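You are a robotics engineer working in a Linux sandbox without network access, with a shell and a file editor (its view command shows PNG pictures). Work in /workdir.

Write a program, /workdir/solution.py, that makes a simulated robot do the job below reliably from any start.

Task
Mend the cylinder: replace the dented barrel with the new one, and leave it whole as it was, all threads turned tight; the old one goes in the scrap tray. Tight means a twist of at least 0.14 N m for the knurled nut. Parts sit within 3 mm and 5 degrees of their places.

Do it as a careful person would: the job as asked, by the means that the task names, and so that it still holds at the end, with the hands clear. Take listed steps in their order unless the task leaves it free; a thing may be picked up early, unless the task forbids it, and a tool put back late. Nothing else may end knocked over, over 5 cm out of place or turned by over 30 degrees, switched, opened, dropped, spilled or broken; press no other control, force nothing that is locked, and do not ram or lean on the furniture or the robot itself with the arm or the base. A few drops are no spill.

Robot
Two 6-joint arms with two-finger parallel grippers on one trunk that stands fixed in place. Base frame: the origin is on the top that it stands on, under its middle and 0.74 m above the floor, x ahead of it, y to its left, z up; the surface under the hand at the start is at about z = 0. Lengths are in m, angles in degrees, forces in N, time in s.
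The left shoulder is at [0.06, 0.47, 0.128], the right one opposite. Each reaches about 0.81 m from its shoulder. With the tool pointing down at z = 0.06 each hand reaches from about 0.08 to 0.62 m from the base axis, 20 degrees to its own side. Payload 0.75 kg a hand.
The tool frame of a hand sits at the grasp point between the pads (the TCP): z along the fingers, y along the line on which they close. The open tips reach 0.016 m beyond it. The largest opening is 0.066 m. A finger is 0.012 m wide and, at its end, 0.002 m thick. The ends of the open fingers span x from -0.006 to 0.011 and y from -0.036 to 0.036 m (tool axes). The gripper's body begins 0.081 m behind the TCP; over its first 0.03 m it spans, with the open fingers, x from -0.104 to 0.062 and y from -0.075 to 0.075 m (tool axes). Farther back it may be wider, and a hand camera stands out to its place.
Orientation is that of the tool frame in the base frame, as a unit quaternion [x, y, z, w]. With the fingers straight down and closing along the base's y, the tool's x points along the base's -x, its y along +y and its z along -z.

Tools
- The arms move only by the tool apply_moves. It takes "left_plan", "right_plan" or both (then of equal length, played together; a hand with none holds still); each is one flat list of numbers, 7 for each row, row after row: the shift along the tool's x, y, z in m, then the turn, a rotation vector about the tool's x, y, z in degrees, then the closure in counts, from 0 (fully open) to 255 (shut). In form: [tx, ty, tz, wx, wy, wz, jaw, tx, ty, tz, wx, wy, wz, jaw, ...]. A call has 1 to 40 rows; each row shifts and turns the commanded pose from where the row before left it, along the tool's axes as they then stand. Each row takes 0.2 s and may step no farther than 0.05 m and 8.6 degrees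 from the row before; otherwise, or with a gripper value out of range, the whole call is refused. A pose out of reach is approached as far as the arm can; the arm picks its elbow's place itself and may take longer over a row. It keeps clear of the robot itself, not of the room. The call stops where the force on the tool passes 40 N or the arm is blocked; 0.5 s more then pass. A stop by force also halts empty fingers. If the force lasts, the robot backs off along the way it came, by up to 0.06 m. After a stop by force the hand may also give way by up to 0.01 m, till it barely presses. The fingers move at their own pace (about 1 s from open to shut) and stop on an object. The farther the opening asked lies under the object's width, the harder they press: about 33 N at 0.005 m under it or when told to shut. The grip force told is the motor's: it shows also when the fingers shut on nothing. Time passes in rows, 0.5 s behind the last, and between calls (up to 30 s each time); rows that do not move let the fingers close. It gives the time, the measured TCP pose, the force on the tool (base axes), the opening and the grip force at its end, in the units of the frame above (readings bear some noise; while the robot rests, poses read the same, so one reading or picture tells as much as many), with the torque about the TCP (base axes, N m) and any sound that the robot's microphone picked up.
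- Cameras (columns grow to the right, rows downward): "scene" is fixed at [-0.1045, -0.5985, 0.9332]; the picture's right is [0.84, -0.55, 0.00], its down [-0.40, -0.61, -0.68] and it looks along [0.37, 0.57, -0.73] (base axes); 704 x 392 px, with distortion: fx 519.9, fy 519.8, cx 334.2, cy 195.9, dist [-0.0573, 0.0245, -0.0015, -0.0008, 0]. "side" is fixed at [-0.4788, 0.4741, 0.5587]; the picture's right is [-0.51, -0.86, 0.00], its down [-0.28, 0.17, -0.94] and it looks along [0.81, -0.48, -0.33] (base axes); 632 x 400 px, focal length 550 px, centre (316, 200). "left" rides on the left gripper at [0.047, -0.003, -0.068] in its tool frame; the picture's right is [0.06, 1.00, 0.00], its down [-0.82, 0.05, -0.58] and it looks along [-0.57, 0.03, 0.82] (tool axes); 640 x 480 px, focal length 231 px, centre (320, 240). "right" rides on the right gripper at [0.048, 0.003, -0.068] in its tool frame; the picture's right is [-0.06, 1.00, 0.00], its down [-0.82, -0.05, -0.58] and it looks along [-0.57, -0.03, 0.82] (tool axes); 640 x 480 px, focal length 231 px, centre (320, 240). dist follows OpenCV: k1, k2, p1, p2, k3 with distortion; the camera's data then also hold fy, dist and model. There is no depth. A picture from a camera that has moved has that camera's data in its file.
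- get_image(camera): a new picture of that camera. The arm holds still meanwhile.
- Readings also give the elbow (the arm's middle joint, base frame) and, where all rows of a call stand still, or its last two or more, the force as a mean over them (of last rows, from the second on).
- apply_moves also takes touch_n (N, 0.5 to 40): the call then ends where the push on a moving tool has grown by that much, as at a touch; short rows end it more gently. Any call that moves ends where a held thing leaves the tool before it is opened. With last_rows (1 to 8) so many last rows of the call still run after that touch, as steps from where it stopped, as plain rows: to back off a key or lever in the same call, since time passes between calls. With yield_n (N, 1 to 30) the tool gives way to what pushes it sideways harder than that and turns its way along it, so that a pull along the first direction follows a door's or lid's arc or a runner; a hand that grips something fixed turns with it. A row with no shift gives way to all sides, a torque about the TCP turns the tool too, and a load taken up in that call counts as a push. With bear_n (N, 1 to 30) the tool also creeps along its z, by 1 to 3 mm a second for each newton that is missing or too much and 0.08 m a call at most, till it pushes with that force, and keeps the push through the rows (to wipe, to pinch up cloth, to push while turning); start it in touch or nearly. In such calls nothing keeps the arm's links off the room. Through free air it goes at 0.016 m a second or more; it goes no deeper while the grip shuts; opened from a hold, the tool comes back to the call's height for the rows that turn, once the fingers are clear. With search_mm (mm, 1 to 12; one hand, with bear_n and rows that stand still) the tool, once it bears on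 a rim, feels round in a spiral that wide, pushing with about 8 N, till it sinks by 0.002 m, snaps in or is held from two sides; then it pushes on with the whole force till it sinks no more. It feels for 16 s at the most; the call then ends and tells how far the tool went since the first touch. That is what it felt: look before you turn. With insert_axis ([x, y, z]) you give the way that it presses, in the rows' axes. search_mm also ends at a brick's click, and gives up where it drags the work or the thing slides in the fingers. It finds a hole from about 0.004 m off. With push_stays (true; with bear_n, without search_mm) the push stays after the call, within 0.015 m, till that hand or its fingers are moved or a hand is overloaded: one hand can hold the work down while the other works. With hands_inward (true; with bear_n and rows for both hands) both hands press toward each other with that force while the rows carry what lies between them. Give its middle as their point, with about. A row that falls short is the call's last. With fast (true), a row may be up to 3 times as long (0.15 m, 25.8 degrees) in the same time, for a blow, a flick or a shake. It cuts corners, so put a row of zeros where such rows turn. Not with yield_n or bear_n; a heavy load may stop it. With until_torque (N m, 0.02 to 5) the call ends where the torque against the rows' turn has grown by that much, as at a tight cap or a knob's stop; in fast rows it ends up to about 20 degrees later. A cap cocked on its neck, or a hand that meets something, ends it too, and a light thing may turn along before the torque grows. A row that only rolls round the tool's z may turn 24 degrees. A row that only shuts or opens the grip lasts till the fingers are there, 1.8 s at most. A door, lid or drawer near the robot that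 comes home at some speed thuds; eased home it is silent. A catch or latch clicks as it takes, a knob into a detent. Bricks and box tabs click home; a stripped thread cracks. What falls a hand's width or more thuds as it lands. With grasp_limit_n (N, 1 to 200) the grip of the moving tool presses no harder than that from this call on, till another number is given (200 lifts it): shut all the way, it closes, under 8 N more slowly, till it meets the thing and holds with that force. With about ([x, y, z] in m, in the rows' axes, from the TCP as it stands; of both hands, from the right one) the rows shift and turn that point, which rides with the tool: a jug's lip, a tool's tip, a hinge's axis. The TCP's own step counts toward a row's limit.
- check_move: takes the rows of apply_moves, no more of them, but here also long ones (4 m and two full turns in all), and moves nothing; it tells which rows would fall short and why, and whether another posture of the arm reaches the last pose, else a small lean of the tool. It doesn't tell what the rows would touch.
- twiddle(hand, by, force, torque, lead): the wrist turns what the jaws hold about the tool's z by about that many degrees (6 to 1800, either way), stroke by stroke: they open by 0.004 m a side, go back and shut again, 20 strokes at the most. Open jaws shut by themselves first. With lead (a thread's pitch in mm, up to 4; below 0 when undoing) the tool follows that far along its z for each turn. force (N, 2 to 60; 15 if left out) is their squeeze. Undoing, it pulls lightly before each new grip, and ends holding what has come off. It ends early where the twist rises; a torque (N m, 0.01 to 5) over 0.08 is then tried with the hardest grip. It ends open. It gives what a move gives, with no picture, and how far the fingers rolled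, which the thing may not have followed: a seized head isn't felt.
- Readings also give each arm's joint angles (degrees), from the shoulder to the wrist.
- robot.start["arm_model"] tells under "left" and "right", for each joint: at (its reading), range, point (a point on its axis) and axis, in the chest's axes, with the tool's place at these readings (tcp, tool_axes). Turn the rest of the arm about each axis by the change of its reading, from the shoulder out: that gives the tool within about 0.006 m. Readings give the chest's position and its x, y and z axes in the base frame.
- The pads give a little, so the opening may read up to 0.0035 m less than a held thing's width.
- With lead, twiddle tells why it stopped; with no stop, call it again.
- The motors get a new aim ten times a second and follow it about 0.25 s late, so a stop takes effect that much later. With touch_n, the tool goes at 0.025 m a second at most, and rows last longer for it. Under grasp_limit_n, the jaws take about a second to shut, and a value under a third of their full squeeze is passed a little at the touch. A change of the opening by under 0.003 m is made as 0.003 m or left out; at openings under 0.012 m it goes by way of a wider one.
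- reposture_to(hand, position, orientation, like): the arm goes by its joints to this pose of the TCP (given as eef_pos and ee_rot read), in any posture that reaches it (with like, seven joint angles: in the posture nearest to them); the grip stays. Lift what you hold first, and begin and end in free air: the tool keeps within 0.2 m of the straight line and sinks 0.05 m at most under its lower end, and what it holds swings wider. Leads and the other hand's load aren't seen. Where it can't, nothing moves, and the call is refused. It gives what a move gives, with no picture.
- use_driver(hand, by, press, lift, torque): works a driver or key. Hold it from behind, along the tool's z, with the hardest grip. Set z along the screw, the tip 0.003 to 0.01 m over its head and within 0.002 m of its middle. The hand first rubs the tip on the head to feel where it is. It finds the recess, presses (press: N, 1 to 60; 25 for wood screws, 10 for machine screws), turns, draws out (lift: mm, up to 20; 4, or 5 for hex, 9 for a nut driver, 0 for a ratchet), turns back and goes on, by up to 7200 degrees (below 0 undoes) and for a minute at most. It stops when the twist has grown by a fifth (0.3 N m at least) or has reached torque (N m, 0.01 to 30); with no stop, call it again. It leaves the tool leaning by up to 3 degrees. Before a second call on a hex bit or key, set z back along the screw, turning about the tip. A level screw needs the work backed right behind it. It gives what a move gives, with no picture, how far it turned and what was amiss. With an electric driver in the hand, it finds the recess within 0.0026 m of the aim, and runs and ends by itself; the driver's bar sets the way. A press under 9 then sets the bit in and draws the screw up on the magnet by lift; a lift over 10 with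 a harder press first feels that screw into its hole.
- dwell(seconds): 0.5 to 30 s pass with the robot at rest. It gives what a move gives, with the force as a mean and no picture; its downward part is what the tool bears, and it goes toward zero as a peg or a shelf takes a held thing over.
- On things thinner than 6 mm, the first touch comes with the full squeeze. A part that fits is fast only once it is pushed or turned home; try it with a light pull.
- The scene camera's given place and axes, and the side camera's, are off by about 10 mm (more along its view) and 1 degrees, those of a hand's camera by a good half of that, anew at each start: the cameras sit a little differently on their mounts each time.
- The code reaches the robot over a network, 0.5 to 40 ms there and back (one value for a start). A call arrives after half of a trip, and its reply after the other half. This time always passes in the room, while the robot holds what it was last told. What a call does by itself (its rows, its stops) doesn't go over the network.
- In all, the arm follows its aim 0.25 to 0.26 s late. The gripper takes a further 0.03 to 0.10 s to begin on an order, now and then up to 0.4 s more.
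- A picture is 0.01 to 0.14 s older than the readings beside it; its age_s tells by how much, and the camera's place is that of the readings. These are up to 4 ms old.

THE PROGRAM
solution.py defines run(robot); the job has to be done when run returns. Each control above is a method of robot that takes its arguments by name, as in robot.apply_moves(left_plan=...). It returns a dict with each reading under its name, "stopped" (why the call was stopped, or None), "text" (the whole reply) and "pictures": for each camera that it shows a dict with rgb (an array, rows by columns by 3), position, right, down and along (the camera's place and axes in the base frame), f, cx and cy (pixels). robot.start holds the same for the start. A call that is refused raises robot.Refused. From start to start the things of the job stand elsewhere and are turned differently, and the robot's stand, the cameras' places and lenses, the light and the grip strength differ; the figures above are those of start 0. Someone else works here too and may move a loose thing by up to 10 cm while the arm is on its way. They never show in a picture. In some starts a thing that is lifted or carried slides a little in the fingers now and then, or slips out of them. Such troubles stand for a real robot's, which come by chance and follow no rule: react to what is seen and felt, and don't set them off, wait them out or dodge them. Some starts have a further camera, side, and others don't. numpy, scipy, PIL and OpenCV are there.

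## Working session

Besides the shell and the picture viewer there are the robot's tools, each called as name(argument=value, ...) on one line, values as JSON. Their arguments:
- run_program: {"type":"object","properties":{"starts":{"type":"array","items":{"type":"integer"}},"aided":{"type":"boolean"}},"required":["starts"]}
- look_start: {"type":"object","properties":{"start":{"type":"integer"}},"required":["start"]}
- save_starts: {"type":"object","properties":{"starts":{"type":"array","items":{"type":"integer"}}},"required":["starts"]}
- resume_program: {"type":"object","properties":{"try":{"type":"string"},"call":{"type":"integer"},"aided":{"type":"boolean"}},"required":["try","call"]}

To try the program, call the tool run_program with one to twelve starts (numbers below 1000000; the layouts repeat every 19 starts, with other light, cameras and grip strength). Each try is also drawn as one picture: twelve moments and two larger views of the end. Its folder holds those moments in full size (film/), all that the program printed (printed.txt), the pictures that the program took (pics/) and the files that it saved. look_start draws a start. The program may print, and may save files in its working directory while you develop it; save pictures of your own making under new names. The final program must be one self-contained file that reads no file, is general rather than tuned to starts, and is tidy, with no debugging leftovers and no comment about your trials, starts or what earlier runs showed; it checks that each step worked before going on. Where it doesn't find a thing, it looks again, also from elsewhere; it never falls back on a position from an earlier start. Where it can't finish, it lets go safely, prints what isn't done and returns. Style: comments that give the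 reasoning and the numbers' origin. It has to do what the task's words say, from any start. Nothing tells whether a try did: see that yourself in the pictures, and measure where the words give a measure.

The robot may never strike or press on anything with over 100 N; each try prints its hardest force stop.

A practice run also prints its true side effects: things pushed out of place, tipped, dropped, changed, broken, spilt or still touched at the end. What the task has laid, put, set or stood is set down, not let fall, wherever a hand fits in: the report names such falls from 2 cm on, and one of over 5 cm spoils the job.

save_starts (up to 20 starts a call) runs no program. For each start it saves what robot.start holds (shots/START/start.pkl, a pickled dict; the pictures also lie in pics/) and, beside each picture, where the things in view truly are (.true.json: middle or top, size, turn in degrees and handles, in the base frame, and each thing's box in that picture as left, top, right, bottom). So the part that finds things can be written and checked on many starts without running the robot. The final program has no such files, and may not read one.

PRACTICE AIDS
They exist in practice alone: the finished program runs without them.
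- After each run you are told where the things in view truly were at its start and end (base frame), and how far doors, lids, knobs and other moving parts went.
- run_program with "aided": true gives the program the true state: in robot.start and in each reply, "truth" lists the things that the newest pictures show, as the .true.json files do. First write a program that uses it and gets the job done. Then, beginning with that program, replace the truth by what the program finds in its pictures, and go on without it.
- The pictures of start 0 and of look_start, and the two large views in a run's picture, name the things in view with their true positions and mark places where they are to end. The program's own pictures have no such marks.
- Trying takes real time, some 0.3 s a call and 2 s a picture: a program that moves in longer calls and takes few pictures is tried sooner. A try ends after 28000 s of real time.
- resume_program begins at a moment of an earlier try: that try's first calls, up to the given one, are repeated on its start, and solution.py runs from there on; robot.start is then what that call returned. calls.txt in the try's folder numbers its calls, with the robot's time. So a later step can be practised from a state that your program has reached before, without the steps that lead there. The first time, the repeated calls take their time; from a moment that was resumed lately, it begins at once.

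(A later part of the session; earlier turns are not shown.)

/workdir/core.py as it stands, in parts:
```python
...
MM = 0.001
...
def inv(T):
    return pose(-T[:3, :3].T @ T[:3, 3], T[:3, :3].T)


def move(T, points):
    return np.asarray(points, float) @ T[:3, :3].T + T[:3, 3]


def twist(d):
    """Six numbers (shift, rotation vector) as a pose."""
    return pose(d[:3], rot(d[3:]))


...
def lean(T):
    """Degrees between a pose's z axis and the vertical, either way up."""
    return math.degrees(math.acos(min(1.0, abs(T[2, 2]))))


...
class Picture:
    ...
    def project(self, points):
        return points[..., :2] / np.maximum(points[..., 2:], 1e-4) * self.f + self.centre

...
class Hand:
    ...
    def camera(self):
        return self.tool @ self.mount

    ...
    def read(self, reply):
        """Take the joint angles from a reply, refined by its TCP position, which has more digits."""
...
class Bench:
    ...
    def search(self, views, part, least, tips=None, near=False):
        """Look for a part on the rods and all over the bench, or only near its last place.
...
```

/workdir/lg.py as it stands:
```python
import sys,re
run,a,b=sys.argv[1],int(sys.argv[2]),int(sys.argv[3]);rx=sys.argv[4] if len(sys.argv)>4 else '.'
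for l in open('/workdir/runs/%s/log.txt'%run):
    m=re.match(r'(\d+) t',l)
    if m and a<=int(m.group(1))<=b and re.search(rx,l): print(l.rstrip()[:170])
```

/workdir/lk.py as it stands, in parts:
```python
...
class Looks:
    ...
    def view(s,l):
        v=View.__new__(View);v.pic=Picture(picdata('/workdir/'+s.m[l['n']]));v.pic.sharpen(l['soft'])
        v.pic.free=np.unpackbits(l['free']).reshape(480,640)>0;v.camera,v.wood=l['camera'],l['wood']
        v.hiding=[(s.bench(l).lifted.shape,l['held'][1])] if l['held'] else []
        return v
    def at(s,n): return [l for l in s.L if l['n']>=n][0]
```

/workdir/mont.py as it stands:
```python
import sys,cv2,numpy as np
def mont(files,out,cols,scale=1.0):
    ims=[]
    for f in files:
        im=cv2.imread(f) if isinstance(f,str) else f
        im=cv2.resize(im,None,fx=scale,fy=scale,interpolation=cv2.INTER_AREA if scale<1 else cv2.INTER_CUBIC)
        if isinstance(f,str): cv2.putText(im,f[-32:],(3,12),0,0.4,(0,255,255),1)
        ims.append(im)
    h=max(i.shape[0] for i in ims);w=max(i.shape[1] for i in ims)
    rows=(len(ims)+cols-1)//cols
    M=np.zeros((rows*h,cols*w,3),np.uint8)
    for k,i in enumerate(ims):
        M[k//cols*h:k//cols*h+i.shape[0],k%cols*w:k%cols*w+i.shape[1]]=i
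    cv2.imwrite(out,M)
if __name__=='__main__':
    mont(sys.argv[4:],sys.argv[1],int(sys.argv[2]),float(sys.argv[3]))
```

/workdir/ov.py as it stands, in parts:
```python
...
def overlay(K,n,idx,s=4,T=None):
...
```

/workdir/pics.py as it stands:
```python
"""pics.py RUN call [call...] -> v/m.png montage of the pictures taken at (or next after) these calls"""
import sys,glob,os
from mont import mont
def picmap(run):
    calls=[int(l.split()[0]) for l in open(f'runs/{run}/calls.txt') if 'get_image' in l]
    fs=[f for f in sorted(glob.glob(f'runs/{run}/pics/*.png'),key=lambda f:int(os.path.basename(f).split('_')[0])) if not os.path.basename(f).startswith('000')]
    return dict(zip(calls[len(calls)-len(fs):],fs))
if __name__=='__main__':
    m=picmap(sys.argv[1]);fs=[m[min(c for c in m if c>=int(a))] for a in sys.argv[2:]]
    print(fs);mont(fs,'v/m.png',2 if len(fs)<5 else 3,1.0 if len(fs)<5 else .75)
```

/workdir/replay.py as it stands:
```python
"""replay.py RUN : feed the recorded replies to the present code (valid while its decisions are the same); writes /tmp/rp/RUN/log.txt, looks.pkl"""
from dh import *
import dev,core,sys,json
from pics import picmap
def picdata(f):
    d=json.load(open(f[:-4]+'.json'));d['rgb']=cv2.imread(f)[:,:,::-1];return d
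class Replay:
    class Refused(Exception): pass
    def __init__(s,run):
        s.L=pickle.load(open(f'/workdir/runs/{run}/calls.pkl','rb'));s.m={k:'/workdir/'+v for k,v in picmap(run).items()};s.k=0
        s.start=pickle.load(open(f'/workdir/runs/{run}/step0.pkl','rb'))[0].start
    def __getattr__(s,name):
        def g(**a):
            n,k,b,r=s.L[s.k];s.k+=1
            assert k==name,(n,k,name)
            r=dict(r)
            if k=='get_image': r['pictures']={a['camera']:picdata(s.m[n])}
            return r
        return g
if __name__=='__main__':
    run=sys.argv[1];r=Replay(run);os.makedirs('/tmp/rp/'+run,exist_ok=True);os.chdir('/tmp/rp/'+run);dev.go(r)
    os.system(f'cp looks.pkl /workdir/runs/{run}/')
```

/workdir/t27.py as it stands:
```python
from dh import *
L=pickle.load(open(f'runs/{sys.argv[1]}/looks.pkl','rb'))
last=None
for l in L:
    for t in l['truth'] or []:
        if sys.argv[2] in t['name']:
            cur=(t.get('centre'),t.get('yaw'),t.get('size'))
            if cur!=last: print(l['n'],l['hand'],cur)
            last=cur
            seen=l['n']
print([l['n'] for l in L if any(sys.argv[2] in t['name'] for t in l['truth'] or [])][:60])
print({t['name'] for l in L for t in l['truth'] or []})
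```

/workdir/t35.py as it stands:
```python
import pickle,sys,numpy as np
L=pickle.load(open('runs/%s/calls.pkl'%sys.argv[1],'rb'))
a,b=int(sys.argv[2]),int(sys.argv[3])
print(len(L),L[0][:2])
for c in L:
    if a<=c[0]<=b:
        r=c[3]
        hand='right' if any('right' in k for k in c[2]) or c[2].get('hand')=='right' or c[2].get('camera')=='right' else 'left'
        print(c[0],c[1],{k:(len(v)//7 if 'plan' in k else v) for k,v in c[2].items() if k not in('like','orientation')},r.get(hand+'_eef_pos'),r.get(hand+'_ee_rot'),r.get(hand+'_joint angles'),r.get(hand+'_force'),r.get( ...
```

View /workdir/v/m.png

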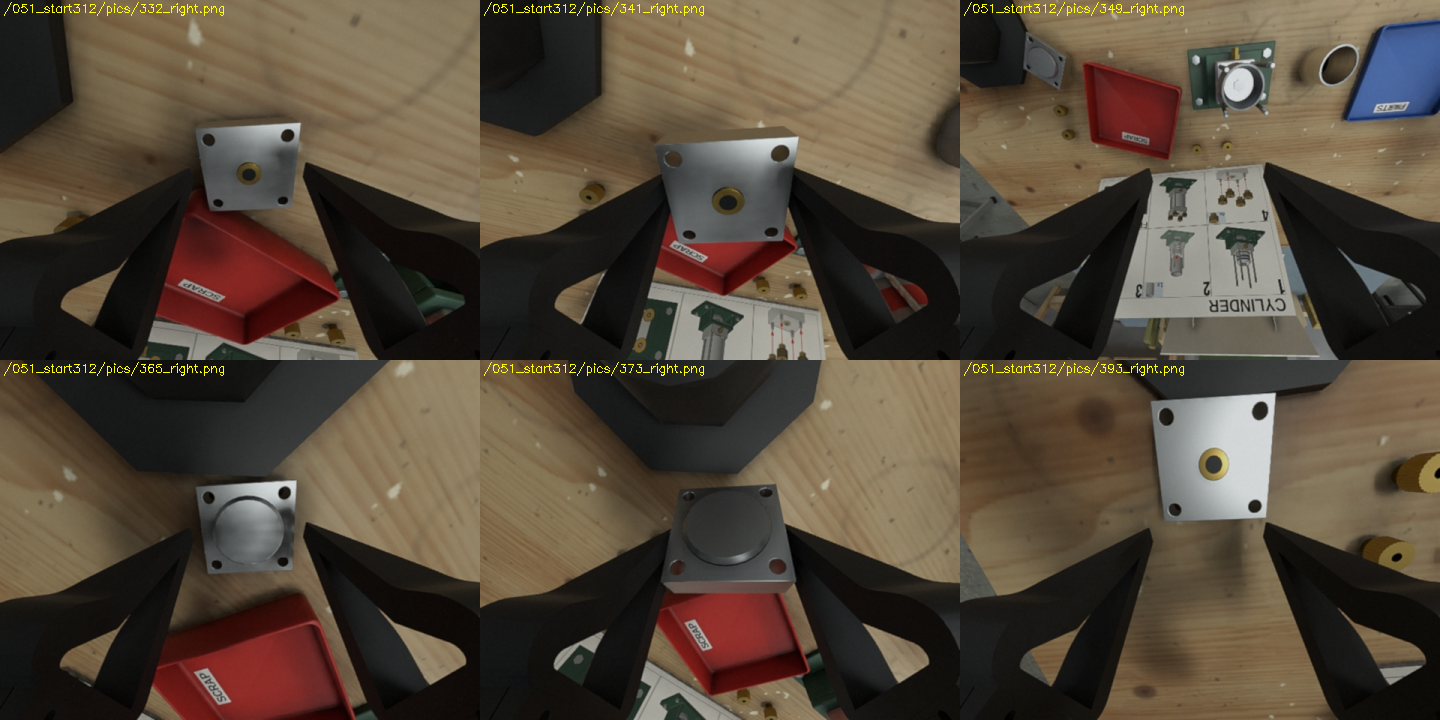

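```bash
cd /workdir; cat > t38.py <<'E'
from lk import *
K=Looks('051_start312');l=K.at(558);v=K.view(l);shape,T=v.hiding[0]
h=[x for x in K.job.hands if x.name==l['hand']][0]
tool=v.camera@inv(h.mount);hold=inv(tool)@T
print(np.round(hold,3)); print('tool',np.round(tool,3))
from scipy.optimize import least_squares
obj=np.array([(-23,-23,20),(23,-23,20),(23,23,20),(-23,23,20),(0,0,22)])*MM
px=np.array([(268,186),(385,180),(406,287),(257,292),(329,226.)])
cur=v.pic.project(move(inv(h.mount)@hold,obj));print(cur)
import itertools
res=[]
for perm in itertools.permutations(range(4)):
    p=px[list(perm)+[4]]
    r=least_squares(lambda d:(v.pic.project(move(inv(h.mount)@twist(d)@hold,obj))-p).ravel(),np.zeros(6),x_scale=[.01]*3+[.3]*3)
    res.append((r.cost,r.x))
for c,x in sorted(res,key=first)[:4]: print(round(c,1),np.round(x[:3]*1e3,1),np.round(np.degrees(x[3:]),1),'lean',lean(tool@twist(x)@hold))
E
python3 t38.py; python3 t35.py 051_start312 324 329
```

```text
[[-0.966 -0.     0.259 -0.004]
 [ 0.     1.     0.     0.   ]
 [-0.259 -0.    -0.966  0.014]
 [ 0.     0.     0.     1.   ]]
tool [[-0.97   0.028 -0.24   0.222]
 [ 0.026  1.     0.01  -0.509]
 [ 0.24   0.004 -0.971  0.109]
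 [ 0.     0.     0.     1.   ]]
[[259.6669 206.8634]
 [276.273  317.7457]
 [390.0798 314.5203]
 [396.6872 199.8371]
 [330.1857 267.5042]]
8.9 [ 9.1 -0.1  2.8] [ 118.1    1.4 -135.7] lean 53.162331175454234
8.9 [ 9.1 -0.1  2.8] [  0.9 -52.    0.4] lean 53.16237793088001
8.9 [ 9.1 -0.1  2.8] [-60.1 -41.4  70.1] lean 53.162351204314525
8.9 [ 9.1 -0.1  2.8] [ 61.4 -39.9 -69.5] lean 53.16235023481608
1036 (1, 'get_image')
324 apply_moves {'right_plan': 3} [0.1441, -0.355, 0.0336] [-0.457, 0.877, -0.075, -0.129] [55.0, -13.8, 0.0, 148.0, -0.9, 62.9, 0.4] [-0.2, 0.4, 2.8] None
325 apply_moves {'right_plan': 3} [0.1445, -0.3552, 0.0287] [-0.458, 0.876, -0.073, -0.13] [54.6, -12.9, 0.0, 148.4, -0.8, 61.6, -0.2] [0.1, -0.2, 3.6] None
326 apply_moves {'right_plan': 3} [0.1445, -0.3547, 0.0236] [-0.458, 0.876, -0.072, -0.13] [54.6, -11.8, 0.0, 148.8, -0.7, 60.1, -0.2] [0.8, 0.5, 2.6] None
327 apply_moves {'right_plan': 2} [0.1441, -0.3548, 0.0233] [-0.458, 0.876, -0.073, -0.13] [54.7, -11.8, 0.0, 148.9, -0.7, 60.1, -0.1] [1.5, 2.6, 6.6] None
328 apply_moves {'right_plan': 9} [0.1443, -0.3546, 0.1096] [-0.452, 0.881, -0.073, -0.123] [55.1, -25.3, 0.0, 139.6, -0.9, 82.1, 1.0] [0.8, 2.9, -7.4] None
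329 get_image {'camera': 'right'} None None None None None
```

```bash
cd /workdir; python3 lg.py 051_start318 360 495 'TAKE|PUT|SAY|search|confirm|DROP|STEP|ROLL' | cut -c1-200; python3 t27.py 051_start318 "dented barrel" | head -20;  python3 t27.py 051_start318 "new barrel" | head
```

```text
373 t726  PUT dented barrel into the scrap tray
376 t730  DROP dented barrel (0.229 0.040 0.1840 -96)
376 t730 SAY injected slip; looking again
387 t757   search dented barrel  0.00 False best raw 0.68
398 t800   search dented barrel  0.64 (0.188 -0.181 0.0314 axis 1 TIP 90) best raw 0.64
401 t833   search dented barrel near 0.64 (0.175 -0.184 0.0321 axis 3 TIP 84) best raw 0.64
401 t833  TAKE dented barrel right turn 330 tilt 90  (0.175 -0.184 0.0354 axis 3 TIP 89)
403 t847    confirm dented barrel False 0.53
403 t847 SAY the dented barrel is not where it was; looking again
415 t873   search dented barrel  0.00 False best raw 0.56
426 t918   search dented barrel  0.64 (0.437 0.193 0.0247 axis 92 TIP 90) best raw 0.64
426 t918 SAY no hand reaches the dented barrel; looking again
437 t971   search dented barrel  0.00 False best raw 0.65
448 t1014   search dented barrel  0.55 (0.187 -0.178 0.0308 axis 0 TIP 90) best raw 0.63
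450 t1050   search dented barrel near 0.85 (0.189 -0.178 0.0354 axis 0 TIP 92) best raw 0.85
450 t1050 STEP 6 new barrel onto the cylinder
450 t1050  TAKE new barrel left turn 216 tilt 15  (0.112 0.138 -0.0017 0)
453 t1063    confirm new barrel True 0.79 [1.4 -2.2 1.5|-0.0 -0.0 0.0] False (0.113 0.136 -0.0001 0)
455 t1064    confirm new barrel True 0.74 [-0.0 0.6 0.7|-0.0 0.0 0.0] False (0.113 0.136 0.0006 0)
464 t1075  PUT new barrel onto the cylinder
468 t1082  DROP new barrel (0.209 0.117 0.1821 -107)
468 t1082 SAY injected slip; looking again
479 t1108   search new barrel  0.00 False best raw 0.68
490 t1152   search new barrel  0.66 (-0.047 0.171 -0.0004 0) best raw 0.66
490 t1152 SAY no hand reaches the new barrel; looking again
7 right ([0.235, 0.125, 0.105], -90.0, [0.053, 0.053, 0.07])
373 left ([0.234, 0.126, 0.222], -91.0, [0.053, 0.053, 0.07])
379 left ([0.213, 0.082, 0.105], -103.0, [0.053, 0.053, 0.07])
[7, 9, 11, 13, 15, 18, 20, 22, 24, 26, 30, 63, 67, 69, 80, 84, 122, 125, 127, 139, 143, 180, 183, 185, 196, 199, 233, 236, 238, 250, 254, 256, 269, 276, 278, 280, 282, 284, 287, 289, 291, 300, 304, 306, 317, 321, 323, 337, 341, 343, 353, 357, 359, 373, 379, 381, 383, 385, 387, 390]
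{'new barrel', 'leaflet', 'end cover', 'knurled nut', 'scrap tray', 'blue parts tray', 'dented barrel'}
7 right ([0.097, 0.154, 0.035], -128.0, [0.053, 0.053, 0.07])
464 left ([0.096, 0.155, 0.121], -128.0, [0.053, 0.053, 0.07])
471 left ([-0.062, 0.186, 0.035], -97.0, [0.053, 0.053, 0.07])
[7, 9, 11, 13, 15, 18, 20, 22, 24, 26, 30, 63, 67, 69, 80, 84, 122, 125, 127, 139, 143, 180, 183, 185, 196, 199, 233, 236, 238, 250, 254, 256, 269, 276, 278, 280, 282, 284, 287, 289, 291, 300, 304, 306, 317, 321, 323, 337, 341, 343, 353, 357, 359, 373, 379, 381, 383, 385, 387, 390]
{'scrap tray', 'dented barrel', 'knurled nut', 'end cover', 'leaflet', 'blue parts tray', 'new barrel'}
```

```bash
cd /workdir; for s in 314 322 324 326; do echo == $s; cat runs/051_start$s/printed.txt | cut -c1-150; done
```

```text
== 314
plan {('end cover', 1): 0.5560641912192906, ('dented barrel', 1): 0.2039342481285223, ('new barrel', 1): 0.3136541538366814}
280 injected slip; looking again
345 injected slip; looking again
367 no hand reaches the dented barrel; looking again
378 no hand reaches the dented barrel; looking again
389 no hand reaches the dented barrel; looking again
400 no hand reaches the dented barrel; looking again
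411 no hand reaches the dented barrel; looking again
422 no hand reaches the dented barrel; looking again
433 no hand reaches the dented barrel; looking again
444 no hand reaches the dented barrel; looking again
455 no hand reaches the dented barrel; looking again
466 no hand reaches the dented barrel; looking again
477 no hand reaches the dented barrel; looking again
FAIL 477 Trouble('gave up on the dented barrel') ['    r=f(s,*a,**k)', '  File "/workdir/core.py", line 1965, in persist']
== 322
plan {('end cover', 2): 0.30848358801509446, ('end cover', 1): 0.5625377699435714, ('dented barrel', 1): 0.2509278333940257}
269 injected slip; looking again
294 the end cover is not where it was; looking again
320 the end cover is not where it was; looking again
346 the end cover is not where it was; looking again
372 the end cover is not where it was; looking again
403 the end cover is not where it was; looking again
429 the end cover is not where it was; looking again
457 the end cover is not where it was; looking again
484 no hand reaches the end cover; looking again
515 the end cover is not where it was; looking again
543 the end cover is not where it was; looking again
559 the end cover is not where it was; looking again
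FAIL 559 Trouble('gave up on the end cover') ['    r=f(s,*a,**k)', '  File "/workdir/core.py", line 1965, in persist']
== 324
plan {('end cover', 1): 0.3492431958310821, ('end cover', 2): 0.555365687637702, ('dented barrel', 1): 0.7695853923729942}
260 injected slip; looking again
291 injected slip; looking again
317 the end cover is not where it was; looking again
353 the fingers touched something on their way to the end cover; looking again
379 the end cover is not where it was; looking again
416 the fingers touched something on their way to the end cover; looking again
444 the end cover is not where it was; looking again
481 the fingers touched something on their way to the end cover; looking again
511 the end cover is not where it was; looking again
537 no hand reaches the end cover; looking again
563 the end cover is not where it was; looking again
599 the fingers touched something on their way to the end cover; looking again
FAIL 599 Trouble('gave up on the end cover') ['    r=f(s,*a,**k)', '  File "/workdir/core.py", line 1965, in persist']
== 326
plan {('new barrel', 1): 0.8438048631447019, ('end cover', 1): 0.45117916465785446, ('dented barrel', 1): 0.6406058918501708}
277 injected slip; looking again
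294 the end cover is not where it was; looking again
318 the end cover is nowhere to be seen; looking again
345 the end cover is not where it was; looking again
374 the end cover is not where it was; looking again
398 the end cover is nowhere to be seen; looking again
425 the end cover is not where it was; looking again
449 the end cover is nowhere to be seen; looking again
478 the end cover is not where it was; looking again
502 the end cover is nowhere to be seen; looking again
618 injected slip; looking again
685 injected slip; looking again
696 no hand reaches the new barrel; looking again
707 no hand reaches the new barrel; looking again
718 no hand reaches the new barrel; looking again
729 no hand reaches the new barrel; looking again
740 no hand reaches the new barrel; looking again
751 no hand reaches the new barrel; looking again
762 no hand reaches the new barrel; looking again
773 no hand reaches the new barrel; looking again
784 no hand reaches the new barrel; looking again
795 no hand reaches the new barrel; looking again
806 no hand reaches the new barrel; looking again
FAIL 806 Trouble('gave up on the new barrel') ['    r=f(s,*a,**k)', '  File "/workdir/core.py", line 1965, in persist']
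```

```bash
cd /workdir; python3 pics.py 051_start318 383 401 450 453
```

```text
['runs/051_start318/pics/429_left.png', 'runs/051_start318/pics/449_right.png', 'runs/051_start318/pics/501_right.png', 'runs/051_start318/pics/505_left.png']
```

View /workdir/v/m.png

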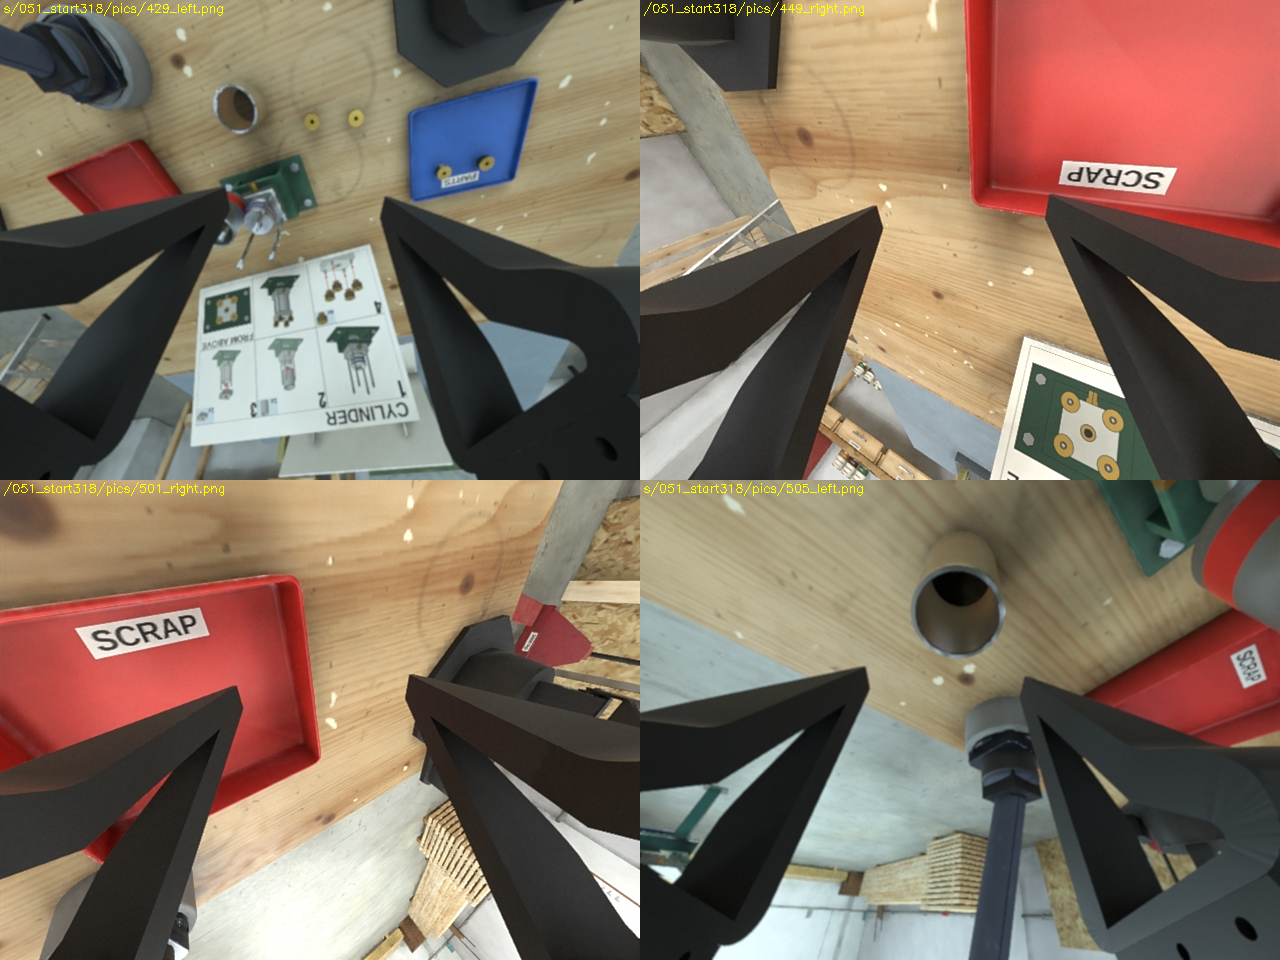

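```bash
cd /workdir; for s in "314 dented barrel" "322 end cover" "324 end cover" "326 end cover" "326 new barrel"; do set -- $s; echo == $s; python3 t27.py 051_start$1 "$2 $3" | grep -v '^\[\|^{' | tail -8; done; python3 - <<'E'
from pics import *
fs=[]
for r,c in (('314',352),('314',358),('322',294),('324',317),('326',294),('326',690)):
    m=picmap('051_start'+r);fs.append(m[min(k for k in m if k>=c)])
mont(fs,'v/m.png',3,.75)
E
```

```text
== 314 dented barrel
7 right ([0.235, 0.025, 0.105], -90.0, [0.053, 0.053, 0.07])
342 right ([0.236, 0.024, 0.222], -90.0, [0.053, 0.053, 0.07])
348 right ([0.212, 0.0, 0.129], 168.0, [0.053, 0.053, 0.07])
== 322 end cover
7 right ([0.235, 0.125, 0.149], -90.0, [0.06, 0.06, 0.027])
266 left ([0.234, 0.127, 0.199], -90.0, [0.06, 0.06, 0.027])
272 left ([0.265, 0.407, 0.028], 71.0, [0.06, 0.06, 0.027])
== 324 end cover
7 right ([0.235, 0.125, 0.149], -90.0, [0.06, 0.06, 0.027])
257 left ([0.234, 0.126, 0.198], -90.0, [0.06, 0.06, 0.027])
264 left ([0.25, 0.427, 0.018], 164.0, [0.06, 0.06, 0.027])
288 left ([0.248, 0.427, 0.1], 165.0, [0.06, 0.06, 0.027])
296 left ([0.301, 0.437, 0.022], 173.0, [0.06, 0.06, 0.027])
421 left ([0.302, 0.437, 0.022], 173.0, [0.06, 0.06, 0.027])
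486 left ([0.303, 0.437, 0.022], 173.0, [0.06, 0.06, 0.027])
== 326 end cover
544 left ([0.275, 0.366, 0.114], 68.0, [0.06, 0.06, 0.027])
547 left ([0.318, 0.302, 0.115], 134.0, [0.06, 0.06, 0.027])
549 left ([0.318, 0.305, 0.046], 147.0, [0.06, 0.06, 0.027])
560 left ([0.32, 0.304, 0.03], -147.0, [0.06, 0.06, 0.027])
578 left ([0.321, 0.305, 0.116], -158.0, [0.06, 0.06, 0.027])
582 left ([0.399, 0.401, 0.097], 0.0, [0.06, 0.06, 0.027])
584 left ([0.399, 0.399, 0.028], 0.0, [0.06, 0.06, 0.027])
595 left ([0.399, 0.4, 0.014], 0.0, [0.06, 0.06, 0.027])
== 326 new barrel
7 right ([0.149, 0.111, 0.035], -29.0, [0.053, 0.053, 0.07])
681 left ([0.151, 0.114, 0.121], -25.0, [0.053, 0.053, 0.07])
688 left ([0.158, 0.115, 0.026], -16.0, [0.053, 0.053, 0.07])
```

View /workdir/v/m.png

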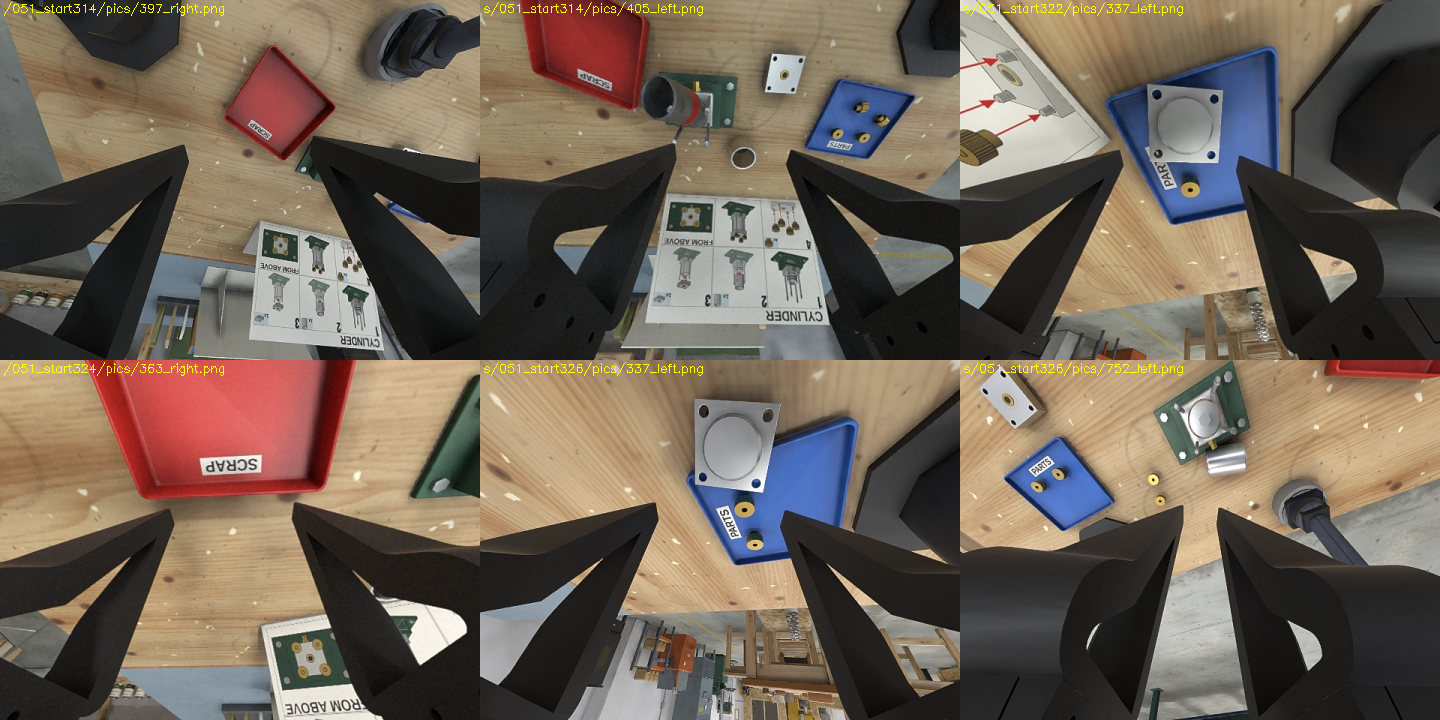

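```bash
cd /workdir; cat > t39.py <<'E'
import glob,re,os
tot=0;slipruns=set()
for d in sorted(glob.glob('runs/0*_start*')):
    run=d.split('/')[1]
    if int(run[:3])<21: continue
    f=d+'/log.txt'
    if os.path.exists(f):
        L=open(f).read().split('\n');tot+=1
        for i,l in enumerate(L):
            if 'SAY' in l and 'slipped out' in l or ('SAY' in l and 'left the tool' in l):
                if any('DROP' in x for x in L[max(0,i-3):i]): continue
                prev=[x for x in L[:i] if re.search('TAKE|PUT',x)]
                nxt=[x for x in L[i:] if re.search('search.*near|FAIL|Trouble',x)]
                print(run,l.split()[0],'|',prev[-1].split(None,2)[2][:75],'|',nxt[0].split('near')[-1][:50] if nxt else '', '| END' if L[-2].endswith('END') else '| fail');slipruns.add(run)
    elif os.path.exists(d+'/printed.txt'):
        t=open(d+'/printed.txt').read();tot+=1
        for l in t.split('\n'):
            if 'slipped' in l or 'left the tool' in l: print(run,l[:90]);slipruns.add(run)
print(tot,len(slipruns))
E
python3 t39.py
```

```text
021_start0 308 | TAKE dented barrel right turn 90 tilt 35 (0.240 0.063 0.0700 1) |  | END
021_start0 350 | TAKE dented barrel right turn 90 tilt 35 (0.240 0.063 0.0700 1) |  | END
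026_start19 328 | TAKE new barrel left turn 0 tilt 0  (0.329 0.135 0.0000 1) |     raise Trouble(f"gave up on the {part.name}") | fail
028_start41 319 | TAKE new barrel left turn 213 tilt 6 WALL (0.168 0.120 -0.0011 -3) |  0.65 (0.135 0.183 0.0255 axis 128 TIP 89) | fail
028_start53 146 | TAKE nut 2 left turn 291 tilt 0  (0.197 0.101 0.1653 -1) |  0.82 (0.198 0.100 0.1658 -1) | fail
028_start53 327 | TAKE nut 4 left turn 288 tilt 0  (0.196 0.055 0.1652 -1) |  0.92 (0.196 0.054 0.1652 -1) | fail
033_start60 589 | TAKE nut 1 left turn 318 tilt 180  (0.445 0.435 0.0219 axis 2 TIP 180) |  0.84 (0.442 0.462 0.0211 axis -21 TIP 179) best r | fail
033_start60 1519 | TAKE nut 1 left turn 0 tilt 180  (0.480 0.460 0.0228 axis 56 TIP 179) |     raise Trouble(f"gave up on the {part.name}") | fail
033_start70 286 | TAKE dented barrel left turn 270 tilt 35  (0.248 0.087 0.0700 -2) |  0.81 (0.248 0.088 0.0702 -2) best raw 0.81 | fail
033_start72 2694 | TAKE nut 1 left turn 0 tilt 180  (0.309 0.468 0.0211 axis 36 TIP 180) |     raise Trouble(f"gave up on the {part.name}") | fail
033_start75 327 | TAKE new barrel left turn 237 tilt 0  (0.173 0.066 -0.0019 -3) |     raise Trouble(f"gave up on the {part.name}") | fail
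034_start102 367 | TAKE new barrel left turn 261 tilt 15  (0.142 0.091 -0.0016 -1) |  0.82 (0.126 0.097 0.0260 axis 167 TIP 89) best ra | END
034_start107 234 | PUT nut 4 to one side  |  0.62 (0.200 0.265 -0.0006 -1) best raw 0.62 | END
036_start75 446 | TAKE new barrel left turn 192 tilt 45  (0.286 -0.080 0.0264 axis 60 TIP 90) |  0.86 (0.248 -0.092 0.0270 axis 46 TIP 89) best ra | END
038_start69 321 | PUT dented barrel into the scrap tray  |  0.86 (0.367 0.059 0.0271 axis 24 TIP 90) best raw | END
038_start75 423 | TAKE end cover left turn 270 tilt 0  (0.265 0.276 0.0056 -3) |  0.86 (0.270 0.280 0.0042 -15) best raw 0.86 | END
041_start135 186 | PUT nut 3 to one side  |  0.86 (0.164 0.094 -0.0059 3) best raw 0.86 | END
041_start135 772 | TAKE nut 3 left turn 135 tilt 135  (0.136 0.204 0.0196 axis -124 TIP 180) |  0.88 (0.132 0.193 0.0186 axis -127 TIP 179) best  | END
041_start74 445 | TAKE end cover right turn 90 tilt 0  (0.370 -0.295 0.0058 0) |  0.93 (0.364 -0.300 0.0057 42) best raw 0.93 | END
041_start74 950 | TAKE nut 3 right turn 300 tilt 6  (0.281 -0.405 0.0021 77) |  0.88 (0.283 -0.406 0.0006 0) best raw 0.88 | END
041_start74 1049 | TAKE nut 4 right turn 63 tilt 0  (0.295 -0.325 0.0006 -49) |  0.88 (0.298 -0.333 0.0112 axis -75 TIP 89) best r | END
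042_start157 248 | PUT nut 4 to one side  |  0.91 (0.140 0.252 -0.0010 0) best raw 0.91 | END
044_start202 stopped in row 7 (left hand): the held thing left the tool; the commanded pose is now the 
045_start217 stopped in row 9 (right hand): the held thing left the tool; the commanded pose is now the
045_start220 stopped in row 12 (left hand): the held thing left the tool; the commanded pose is now the
045_start220 stopped in row 9 (left hand): the held thing left the tool; the commanded pose is now the 
046_start306 72 | PUT nut 1 to one side  |  0.80 (0.266 0.153 0.0103 axis 46 TIP 90) best raw | fail
046_start306 771 | TAKE nut 4 left turn 291 tilt 6  (0.210 0.381 0.0047 57) |     raise Trouble(f"gave up on the {part.name}") | fail
046_start308 121 | PUT nut 2 to one side  |  0.88 (0.232 -0.151 -0.0008 3) best raw 0.88 | END
046_start308 664 | TAKE nut 2 right turn 0 tilt 45  (0.253 -0.213 0.0111 axis 60 TIP 89) |  0.73 (0.236 -0.185 -0.0037 axis -141 TIP 7) best  | END
046_start309 372 | TAKE end cover left turn 270 tilt 0  (0.155 0.291 0.0055 0) |  0.90 (0.155 0.289 0.0041 0) best raw 0.90 | END
046_start309 595 | TAKE nut 3 left turn 294 tilt 0  (0.283 0.424 0.0042 50) |  0.84 (0.292 0.462 0.0236 axis -34 TIP 179) best r | END
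051_start320 568 | TAKE dented barrel right turn 168 tilt 6  (0.340 -0.030 0.0003 -112) |  0.78 (0.339 -0.033 0.0011 -1) best raw 0.78 | END
195 23
```

```bash
cd /workdir; cat t31.py t33.py | head -90; cat fakeall.py | head -40; nproc; free -g
```

```text
from dh import *
spy,job=pickle.load(open('runs/041_start141/step10.pkl','rb'));migrate(job);b=job.bench;p=b.nuts[2]
print(job.hands[0].name,b.stand[:3,3],[h.shoulder for h in job.hands])
for tip in (180,90):
  for x,y in ((.372,-.078),(.33,-.05),(.3,-.1),(.35,-.3)):
    T=shift(x,y)@spin(40)@tipped(tip);p.pose=shift(z=-p.span(T)[0])@T;p.mounted=False
    pl=Planner(b,p);ways=pl.takings(job.hands,p.pose,False)
    print(tip,x,y,[(round(c,1),h.name,int(t),round(g.tilt)) for c,h,t,g in ways][:5])
    if not ways: continue
    t0=time.time();best=pl.righting(job.hands,ways)
    if best[1] is None: print('   NONE');continue
    print('   ->',round(best[0],1),best[1].name,best[2],round(best[3].tilt),best[4][0][:3,3],tip_of(best[4][0]),round(time.time()-t0,1))
"""share of lying-nut poses near the cylinder that have a taking, with and without the end grasp"""
from dh import *
spy,job=pickle.load(open(f'runs/{sys.argv[1]}/step1.pkl','rb'));migrate(job);b=job.bench;p=b.nuts[0]
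r=np.random.default_rng(0);n=a=c=0;bad=[]
sky=b.skyline(p)
while n<150:
    xy=b.stand[:2,3]+r.uniform(-.16,.16,2)
    if grow(sky,.012)[cell_of(np.r_[xy,0])]>0.005: continue
    T=shift(*xy)@spin(r.uniform(0,360))@tipped(90)@pose(-p.centre);p.pose=shift(z=-p.span(T)[0])@T;p.mounted=False
    ways=Planner(b,p).takings(job.hands,p.pose,False);n+=1
    a+=bool(ways);c+=any(w[3].width>.021 for w in ways)
    if not ways: bad.append((xy-b.stand[:2,3]).round(2).tolist())
print(n,'with ends',a,'without',c,bad)
import glob,re,subprocess,sys,os
best={}
for p in sorted(glob.glob('runs/0*_start*/step0.pkl')):
    best[int(re.search(r'start(\d+)',p).group(1))%19]=p
print(sorted(best))
for k in ([int(a) for a in sys.argv[1:]] or sorted(best)):
    r=subprocess.run(['python3','fake.py',best[k]],capture_output=True,text=True)
    log=open('/tmp/fk/log.txt').read().split('\n')
    takes=[' '.join(l.split()[3:]).split('(')[0] for l in log if ' TAKE' in l and 'barrel' in l]
    print(k,best[k],(r.stdout+r.stderr[-300:]).strip().replace('\n',' | ')[-300:],takes,flush=True)
2
               total        used        free      shared  buff/cache   available
Mem:               3           0           3           0           0           3
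Swap:              0           0           0
```

```bash
cd /workdir; cat t34.py | head -30; cat > t40.py <<'E'
from ov import *
K=Looks('051_start318')
l=K.at(453);T=l['parts'][0][0];print(T)
ims=[overlay(K,n,0,T=T) for n in (450,401,444)]
cv2.imwrite('v/m.png',np.hstack(ims))
E
python3 t40.py; cat src/p1_edges.py | sed -n 1,270p
```

```text
"""peak memory and result of a hunt's search"""
from lk import *
import resource
L=Looks('046_start304');ls=[l for l in L.L if 433<=l['n']<=454]
views=[L.view(l) for l in ls];b=L.bench(ls[-1]);print(len(views),'MB',resource.getrusage(0).ru_maxrss//1024)
for p in (b.cover,b.new,b.nuts[0]):
    old=p.pose;p.pose,p.mounted,p.laid=None,False,None
    t=time.time();T=b.search(views,p,.62 if p is b.cover else 2);print(p.name,'%.3f'%b.score,T is not None and T[:3,3],len(b.cands),'%.4f'%sum(c[0] for c in b.cands),'%.0f s'%(time.time()-t),'MB',resource.getrusage(0).ru_maxrss//1024)
    p.pose=old
[[-0.      0.0145  0.9999  0.1891]
 [ 0.0003  0.9999 -0.0145 -0.1784]
 [-1.      0.0003 -0.      0.034 ]
 [ 0.      0.      0.      1.    ]]
# ---------------------------------------------------------------- pictures and edge models

def vivid(colours):
    """Colour counts for more than brightness: in the hand's shadow, brass and steel are just as dark as the wood."""
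    grey = colours.mean(-1, keepdims=True)
    return grey + 2.5 * (colours - grey)


class Picture:
    """One camera frame as an ideal pinhole picture; `given` is the camera pose that came with it."""

    def __init__(self, data):
        self.f, self.centre = float(data["f"]), np.array([data["cx"], data["cy"]], float)
        rgb = np.ascontiguousarray(data["rgb"], dtype=np.uint8)
        if data.get("dist") is not None:
            ideal = np.array([[self.f, 0, data["cx"]], [0, self.f, data["cy"]], [0, 0, 1.0]])
            lens = ideal.copy()
            lens[1, 1] = data.get("fy", self.f)
            rgb = cv2.undistort(rgb, lens, np.array(data["dist"], float), None, ideal)
        self.rgb = rgb
        self.height, self.width = rgb.shape[:2]
        # One exposure for all pictures, so that one contrast threshold serves in any light.
        self.image = rgb.astype(np.float32) * np.float32(150.0 / max(np.percentile(rgb[::4, ::4].mean(2), 75), 30))
        axes = np.array([data["right"], data["down"], data["along"]], float).T
        self.given = pose(data["position"], Rotation.from_matrix(axes).as_matrix())
        self.free = np.ones(rgb.shape[:2], bool)

    def sharpen(self, amount):
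        self.image = np.maximum(self.image + amount * (self.image - cv2.GaussianBlur(self.image, (0, 0), 1.2)), 0)

    def project(self, points):
        return points[..., :2] / np.maximum(points[..., 2:], 1e-4) * self.f + self.centre

    def rays(self, pixels):
        xy = (np.asarray(pixels, float) - self.centre) / self.f
        return np.concatenate([xy, np.ones(xy.shape[:-1] + (1,))], -1)

    def on_level(self, camera, pixels, z):
        """Where the rays through these pixels meet the height z."""
        way = self.rays(pixels) @ camera[:3, :3].T
        return camera[:3, 3] + way * (z - camera[2, 3]) / np.minimum(way[..., 2:], -1e-3)

    def shows(self, pixels, margin=3):
        x, y = pixels[..., 0], pixels[..., 1]
        inside = (x > margin) & (y > margin) & (x < self.width - 1 - margin) & (y < self.height - 1 - margin)
        return inside & self.free[np.clip(y, 0, self.height - 1).astype(int), np.clip(x, 0, self.width - 1).astype(int)]

    def colours(self, pixels):
        flat = np.asarray(pixels, np.float32).reshape(-1, 2)
        count = len(flat)
        flat = np.resize(flat, (count // 1024 + 1, 1024, 2))
        found = cv2.remap(self.image, flat, None, cv2.INTER_LINEAR, borderMode=cv2.BORDER_REPLICATE)
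        return found.reshape(-1, 3)[:count].reshape(np.shape(pixels)[:-1] + (3,))

    def contrast(self, pixels, normals, reach):
        """Colour change per pixel along each normal, in half-pixel steps, averaged along the edge."""
        steps = np.arange(-reach - 1, reach + 1.01, 0.5)
        along = np.stack([-normals[:, 1], normals[:, 0]], 1)
        line = pixels[:, None] + steps[None, :, None] * normals[:, None]
        profile = sum(self.colours(line + side * along[:, None]) for side in (-1.0, 0.0, 1.0)) / 3
        return steps[1:-1], np.linalg.norm(vivid(profile[:, 2:] - profile[:, :-2]), axis=2) / math.sqrt(3)

    def edges_near(self, pixels, normals, reach):
        """Offsets along each normal of the contrast peaks, and how sure each is (0 where there is none)."""
        steps, g = self.contrast(pixels, normals, reach)
        before, at, after = g[:, :-2], g[:, 1:-1], g[:, 2:]
        peak = (at >= before) & (at > after) & (at > 0.35 * ndimage.maximum_filter1d(g, 9, axis=1)[:, 1:-1])
        offsets = steps[1:-1] + 0.25 * (before - after) / np.minimum(before - 2 * at + after, -1e-6) * peak
        return offsets, peak * at ** 2 / (at ** 2 + 10.0 ** 2) * (at > 4)

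    @cached_property
    def edge_map(self):
        """For each of 8 directions and each pixel: how well an edge of that direction shows within two pixels, from 0 to 255."""
        smooth = cv2.GaussianBlur(vivid(self.image), (0, 0), 0.7)
        gx, gy = cv2.Scharr(smooth, -1, 1, 0) / 32, cv2.Scharr(smooth, -1, 0, 1) / 32
        xx, yy, xy = (gx * gx).mean(2), (gy * gy).mean(2), (gx * gy).mean(2)
        angle, strength = np.arctan2(2 * xy, xx - yy), 255 * (xx + yy) / (xx + yy + 6.0 ** 2)
        maps = (strength * np.maximum(np.cos(angle - k * math.pi / 4), 0) ** 2 for k in range(8))
        return np.array([np.rint(cv2.blur(cv2.dilate(m, np.ones((3, 3), np.uint8)), (3, 3))).astype(np.uint8) for m in maps])


class Shape:
    """A rigid thing as the edges that show in a picture and the solids that hide other edges (mm in, m out)."""

    def __init__(self):
        self.points, self.ways = np.zeros((0, 3)), np.zeros((0, 3))
        self.sides, self.boxes, self.drums = [], [], []

    def _add(self, points, ways):
        self.points, self.ways = np.r_[self.points, points * MM], np.r_[self.ways, ways]
        return self

    def line(self, a, b, count):
        a, b = np.array(a, float), np.array(b, float)
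        return self._add(a + np.outer((np.arange(count) + 1) / (count + 1), b - a), np.tile((b - a) / norm(b - a), (count, 1)))

    def outline(self, hx, hy, z, count):
        corners = [(hx, hy, z), (-hx, hy, z), (-hx, -hy, z), (hx, -hy, z)]
        for k in range(4):
            self.line(corners[k - 1], corners[k], count)
        return self

    def circle(self, x, y, z, r, count):
        t = (np.arange(count) + 0.5) * 2 * math.pi / count
        return self._add(np.c_[x + r * np.cos(t), y + r * np.sin(t), np.full(count, z)], np.c_[-np.sin(t), np.cos(t), 0 * t])

    def box(self, hx, hy, z0, z1):
        self.boxes.append((np.array([-hx, -hy, z0]) * MM, np.array([hx, hy, z1]) * MM))
        return self

    def drum(self, x, y, r, z0, z1, count=0, hollow=False):
        """An upright cylinder or open tube, with `count` points on each of its two outlines."""
        self.drums.append((*np.array([x, y, r, z0, z1]) * MM, hollow))
        if count:
            self.sides.append((np.array([x, y]) * MM, r * MM, (z0 + (z1 - z0) * (np.arange(count) + 1) / (count + 1)) * MM))
        return self

    def edges(self, eye):
        points, ways = [self.points], [self.ways]
        for middle, r, heights in self.sides:
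            towards = eye[:2] - middle
            grazing = math.acos(min(1.0, r / max(norm(towards), 1e-6)))
            for angle in math.atan2(towards[1], towards[0]) + np.array([-grazing, grazing]):
                points.append(np.c_[np.tile(middle + r * np.array([math.cos(angle), math.sin(angle)]), (len(heights), 1)), heights])
                ways.append(np.tile(UP, (len(heights), 1)))
        return np.concatenate(points), np.concatenate(ways)

    def hides(self, eye, points):
        """Which sight lines pass through a solid; solids are shrunk a little so that their own edges show."""
        way = points - eye
        way = np.where(np.abs(way) < 1e-9, 1e-9, way)
        hidden = np.zeros(len(points), bool)
        skin = 0.15 * MM
        for low, high in self.boxes:
            a, b = (low + skin - eye) / way, (high - skin - eye) / way
            hidden |= np.maximum(np.minimum(a, b).max(1), 0) < np.minimum(np.maximum(a, b).min(1), 1)
        flat = (way[:, :2] ** 2).sum(1)
        for x, y, r, z0, z1, hollow in self.drums:
            off = eye[:2] - (x, y)
            middle = -(way[:, :2] @ off) / flat
            half = np.sqrt(np.maximum(middle ** 2 - (off @ off - (r - skin) ** 2) / flat, 0))
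            a, b = (z0 + skin - eye[2]) / way[:, 2], (z1 - skin - eye[2]) / way[:, 2]
            enter, leave = np.maximum(np.minimum(a, b), 0), np.minimum(np.maximum(a, b), 1)
            crosses = np.maximum(middle - half, enter) < np.minimum(middle + half, leave)
            hidden |= crosses & ~(hollow & (middle - half < enter) & (middle + half > leave))
        return hidden


def moved(M, things):
    return [(shape, M @ T) for shape, T in things]


def visible_edges(pic, camera, things, hiding=()):
    """Edge points and directions of (shape, pose) pairs that the camera can see, in the frame of the poses."""
    points, ways = [], []
    for shape, T in things:
        p, w = shape.edges(move(inv(T), camera[:3, 3]))
        points.append(move(T, p))
        ways.append(w @ T[:3, :3].T)
    points, ways = np.concatenate(points), np.concatenate(ways)
    local = move(inv(camera), points)
    seen = (local[:, 2] > 0.01) & pic.shows(pic.project(local))
    for shape, T in list(things) + list(hiding):
        back = inv(T)
        seen &= ~shape.hides(move(back, camera[:3, 3]), move(back, points))
    return points[seen], ways[seen]


def in_picture(pic, camera, points, ways):
    """Pixels and edge normals."""
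    local = move(inv(camera), points)
    pixels = pic.project(local)
    along = pic.project(local + 1e-4 * ways @ camera[:3, :3]) - pixels
    along /= np.maximum(np.linalg.norm(along, axis=1, keepdims=True), 1e-9)
    return pixels, np.c_[along[:, 1], -along[:, 0]]


def edge_terms(pic, camera, points, ways, blur):
    """For a least-squares fit: each point's miss in pixels, its weight, and the miss's slope by the point's place.

    Every contrast peak near a point votes, the nearer the more; a point with no peak within `blur` drops out.
    """
    pixels, normals = in_picture(pic, camera, points, ways)
    offsets, sure = pic.edges_near(pixels, normals, math.ceil(2.5 * blur + 0.5))
    votes = sure * np.exp(-0.5 * (offsets / blur) ** 2)
    total = votes.sum(1)
    miss = (votes * offsets).sum(1) / np.maximum(total, 1e-9)
    local = move(inv(camera), points)
    slope = np.c_[normals, -(normals * local[:, :2]).sum(1) / local[:, 2]] * pic.f / local[:, 2:]
    return miss, total / (total + 0.25), slope @ camera[:3, :3].T


def support(pic, camera, things, hiding=()):
    """The share of the visible edge points that have an edge within a pixel, and their number."""
    points, ways = visible_edges(pic, camera, things, hiding)
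    if not len(points):
        return 0.0, 0
    offsets, sure = pic.edges_near(*in_picture(pic, camera, points, ways), 2)
    return float(np.minimum(1.5 * (sure * np.exp(-0.5 * (offsets / 0.7) ** 2)).max(1), 1).mean()), len(points)


def fit_pose(edges_at, pic, camera, pivot, spread, blurs):
    """Slide a set of edges onto the picture. Returns the motion that does it and that motion's covariance.

    `edges_at(motion)` gives the visible edges after a motion; `spread` is the prior (6 x 6) on the motion,
    as a shift and turn in the axes of the pose `pivot`.
    """
    prior, d = np.linalg.inv(spread), np.zeros(6)
    info, axes = prior, pivot[:3, :3]
    for blur in blurs:
        points, ways = edges_at(pivot @ twist(d) @ inv(pivot))
        if len(points) < 6:
            break
        miss, weight, slope = edge_terms(pic, camera, points, ways, blur)
        J = np.c_[slope @ axes, np.cross(points - move(pivot, d[:3]), slope) @ axes]
        # Neighbouring points err together, so each counts as if it were good to a pixel or so.
        weight = weight / max(0.8, blur) ** 2
        info = prior + J.T @ (J * weight[:, None])
        step = np.linalg.solve(info, J.T @ (weight * miss) - prior @ d)
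        d = np.r_[d[:3] + step[:3], rotvec(rot(step[3:]) @ rot(d[3:]))]
    return pivot @ twist(d) @ inv(pivot), np.linalg.inv(info)


def spread_of(mm, degrees):
    return np.diag(np.r_[np.broadcast_to(mm, 3) * MM, np.radians(np.broadcast_to(degrees, 3))] ** 2)


def best_shift(pic, camera, points, ways, reach):
    """The whole-picture shift in pixels that puts most edge points on edges, as a turn of the things about the camera."""
    pixels, normals = in_picture(pic, camera, points, ways)
    steps, g = pic.contrast(pixels, normals, math.ceil(1.5 * reach))
    g = ndimage.maximum_filter1d(g ** 2 / (g ** 2 + 15.0 ** 2), 3, axis=1)
    grid = np.stack(np.meshgrid(*[np.arange(-reach, reach + 0.1, 1.0)] * 2), -1).reshape(-1, 2)
    index = np.rint((grid @ normals.T - steps[0]) * 2).astype(int)
    best = grid[g[np.arange(len(points)), index].mean(1).argmax()]
    a, b = pic.rays([pixels.mean(0), pixels.mean(0) + best])
    return camera @ pose(axes=rot(np.cross(a, b) / norm(a) / norm(b))) @ inv(camera)


def scan(pic, camera, points, ways, poses):
    """A quick score for each of many poses of a set of edge points; points out of sight count as half-hearted."""
    scores = []
    for chunk in np.array_split(inv(camera) @ poses, len(poses) * len(points) // 50000 + 1):
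        turn = chunk[:, :3, :3].transpose(0, 2, 1)
        local, along = points @ turn + chunk[:, None, :3, 3], ways @ turn
        pixels = pic.project(local)
        dx, dy = np.moveaxis(along[..., :2] * local[..., 2:] - local[..., :2] * along[..., 2:], -1, 0)
        direction = np.rint(np.arctan2(-dx, dy) * 8 / math.pi).astype(int) % 8
        x, y = np.moveaxis(np.rint(np.clip(pixels, 0, (pic.width - 1, pic.height - 1))).astype(int), -1, 0)
        scores.append(np.where(pic.shows(pixels), pic.edge_map[direction, y, x] / 255, 0.25).mean(1))
    return np.concatenate(scores)


def grid_of(*axes):
    """Poses for all combinations of shifts (three axes, m) and turns (three more, degrees)."""
    d = np.stack(np.meshgrid(*axes), -1).reshape(-1, 6).astype(float)
    poses = np.tile(np.eye(4), (len(d), 1, 1))
    poses[:, :3, 3], poses[:, :3, :3] = d[:, :3], Rotation.from_rotvec(np.radians(d[:, 3:])).as_matrix()
    return poses


def fit_thing(pic, camera, shape, T, spread, hiding=(), pivot=None):
    """How well the picture supports a thing near T, and its pose. `spread` is about `pivot`, or the thing's own origin."""
    M, _ = fit_pose(lambda M: visible_edges(pic, camera, [(shape, M @ T)], hiding), pic, camera, T if pivot is None else pivot,
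                    spread, [3, 2, 2, 1.5, 1, 1, 0.8])
    score, count = support(pic, camera, [(shape, M @ T)], hiding)
    return score * min(1.0, count / 30), M @ T
```

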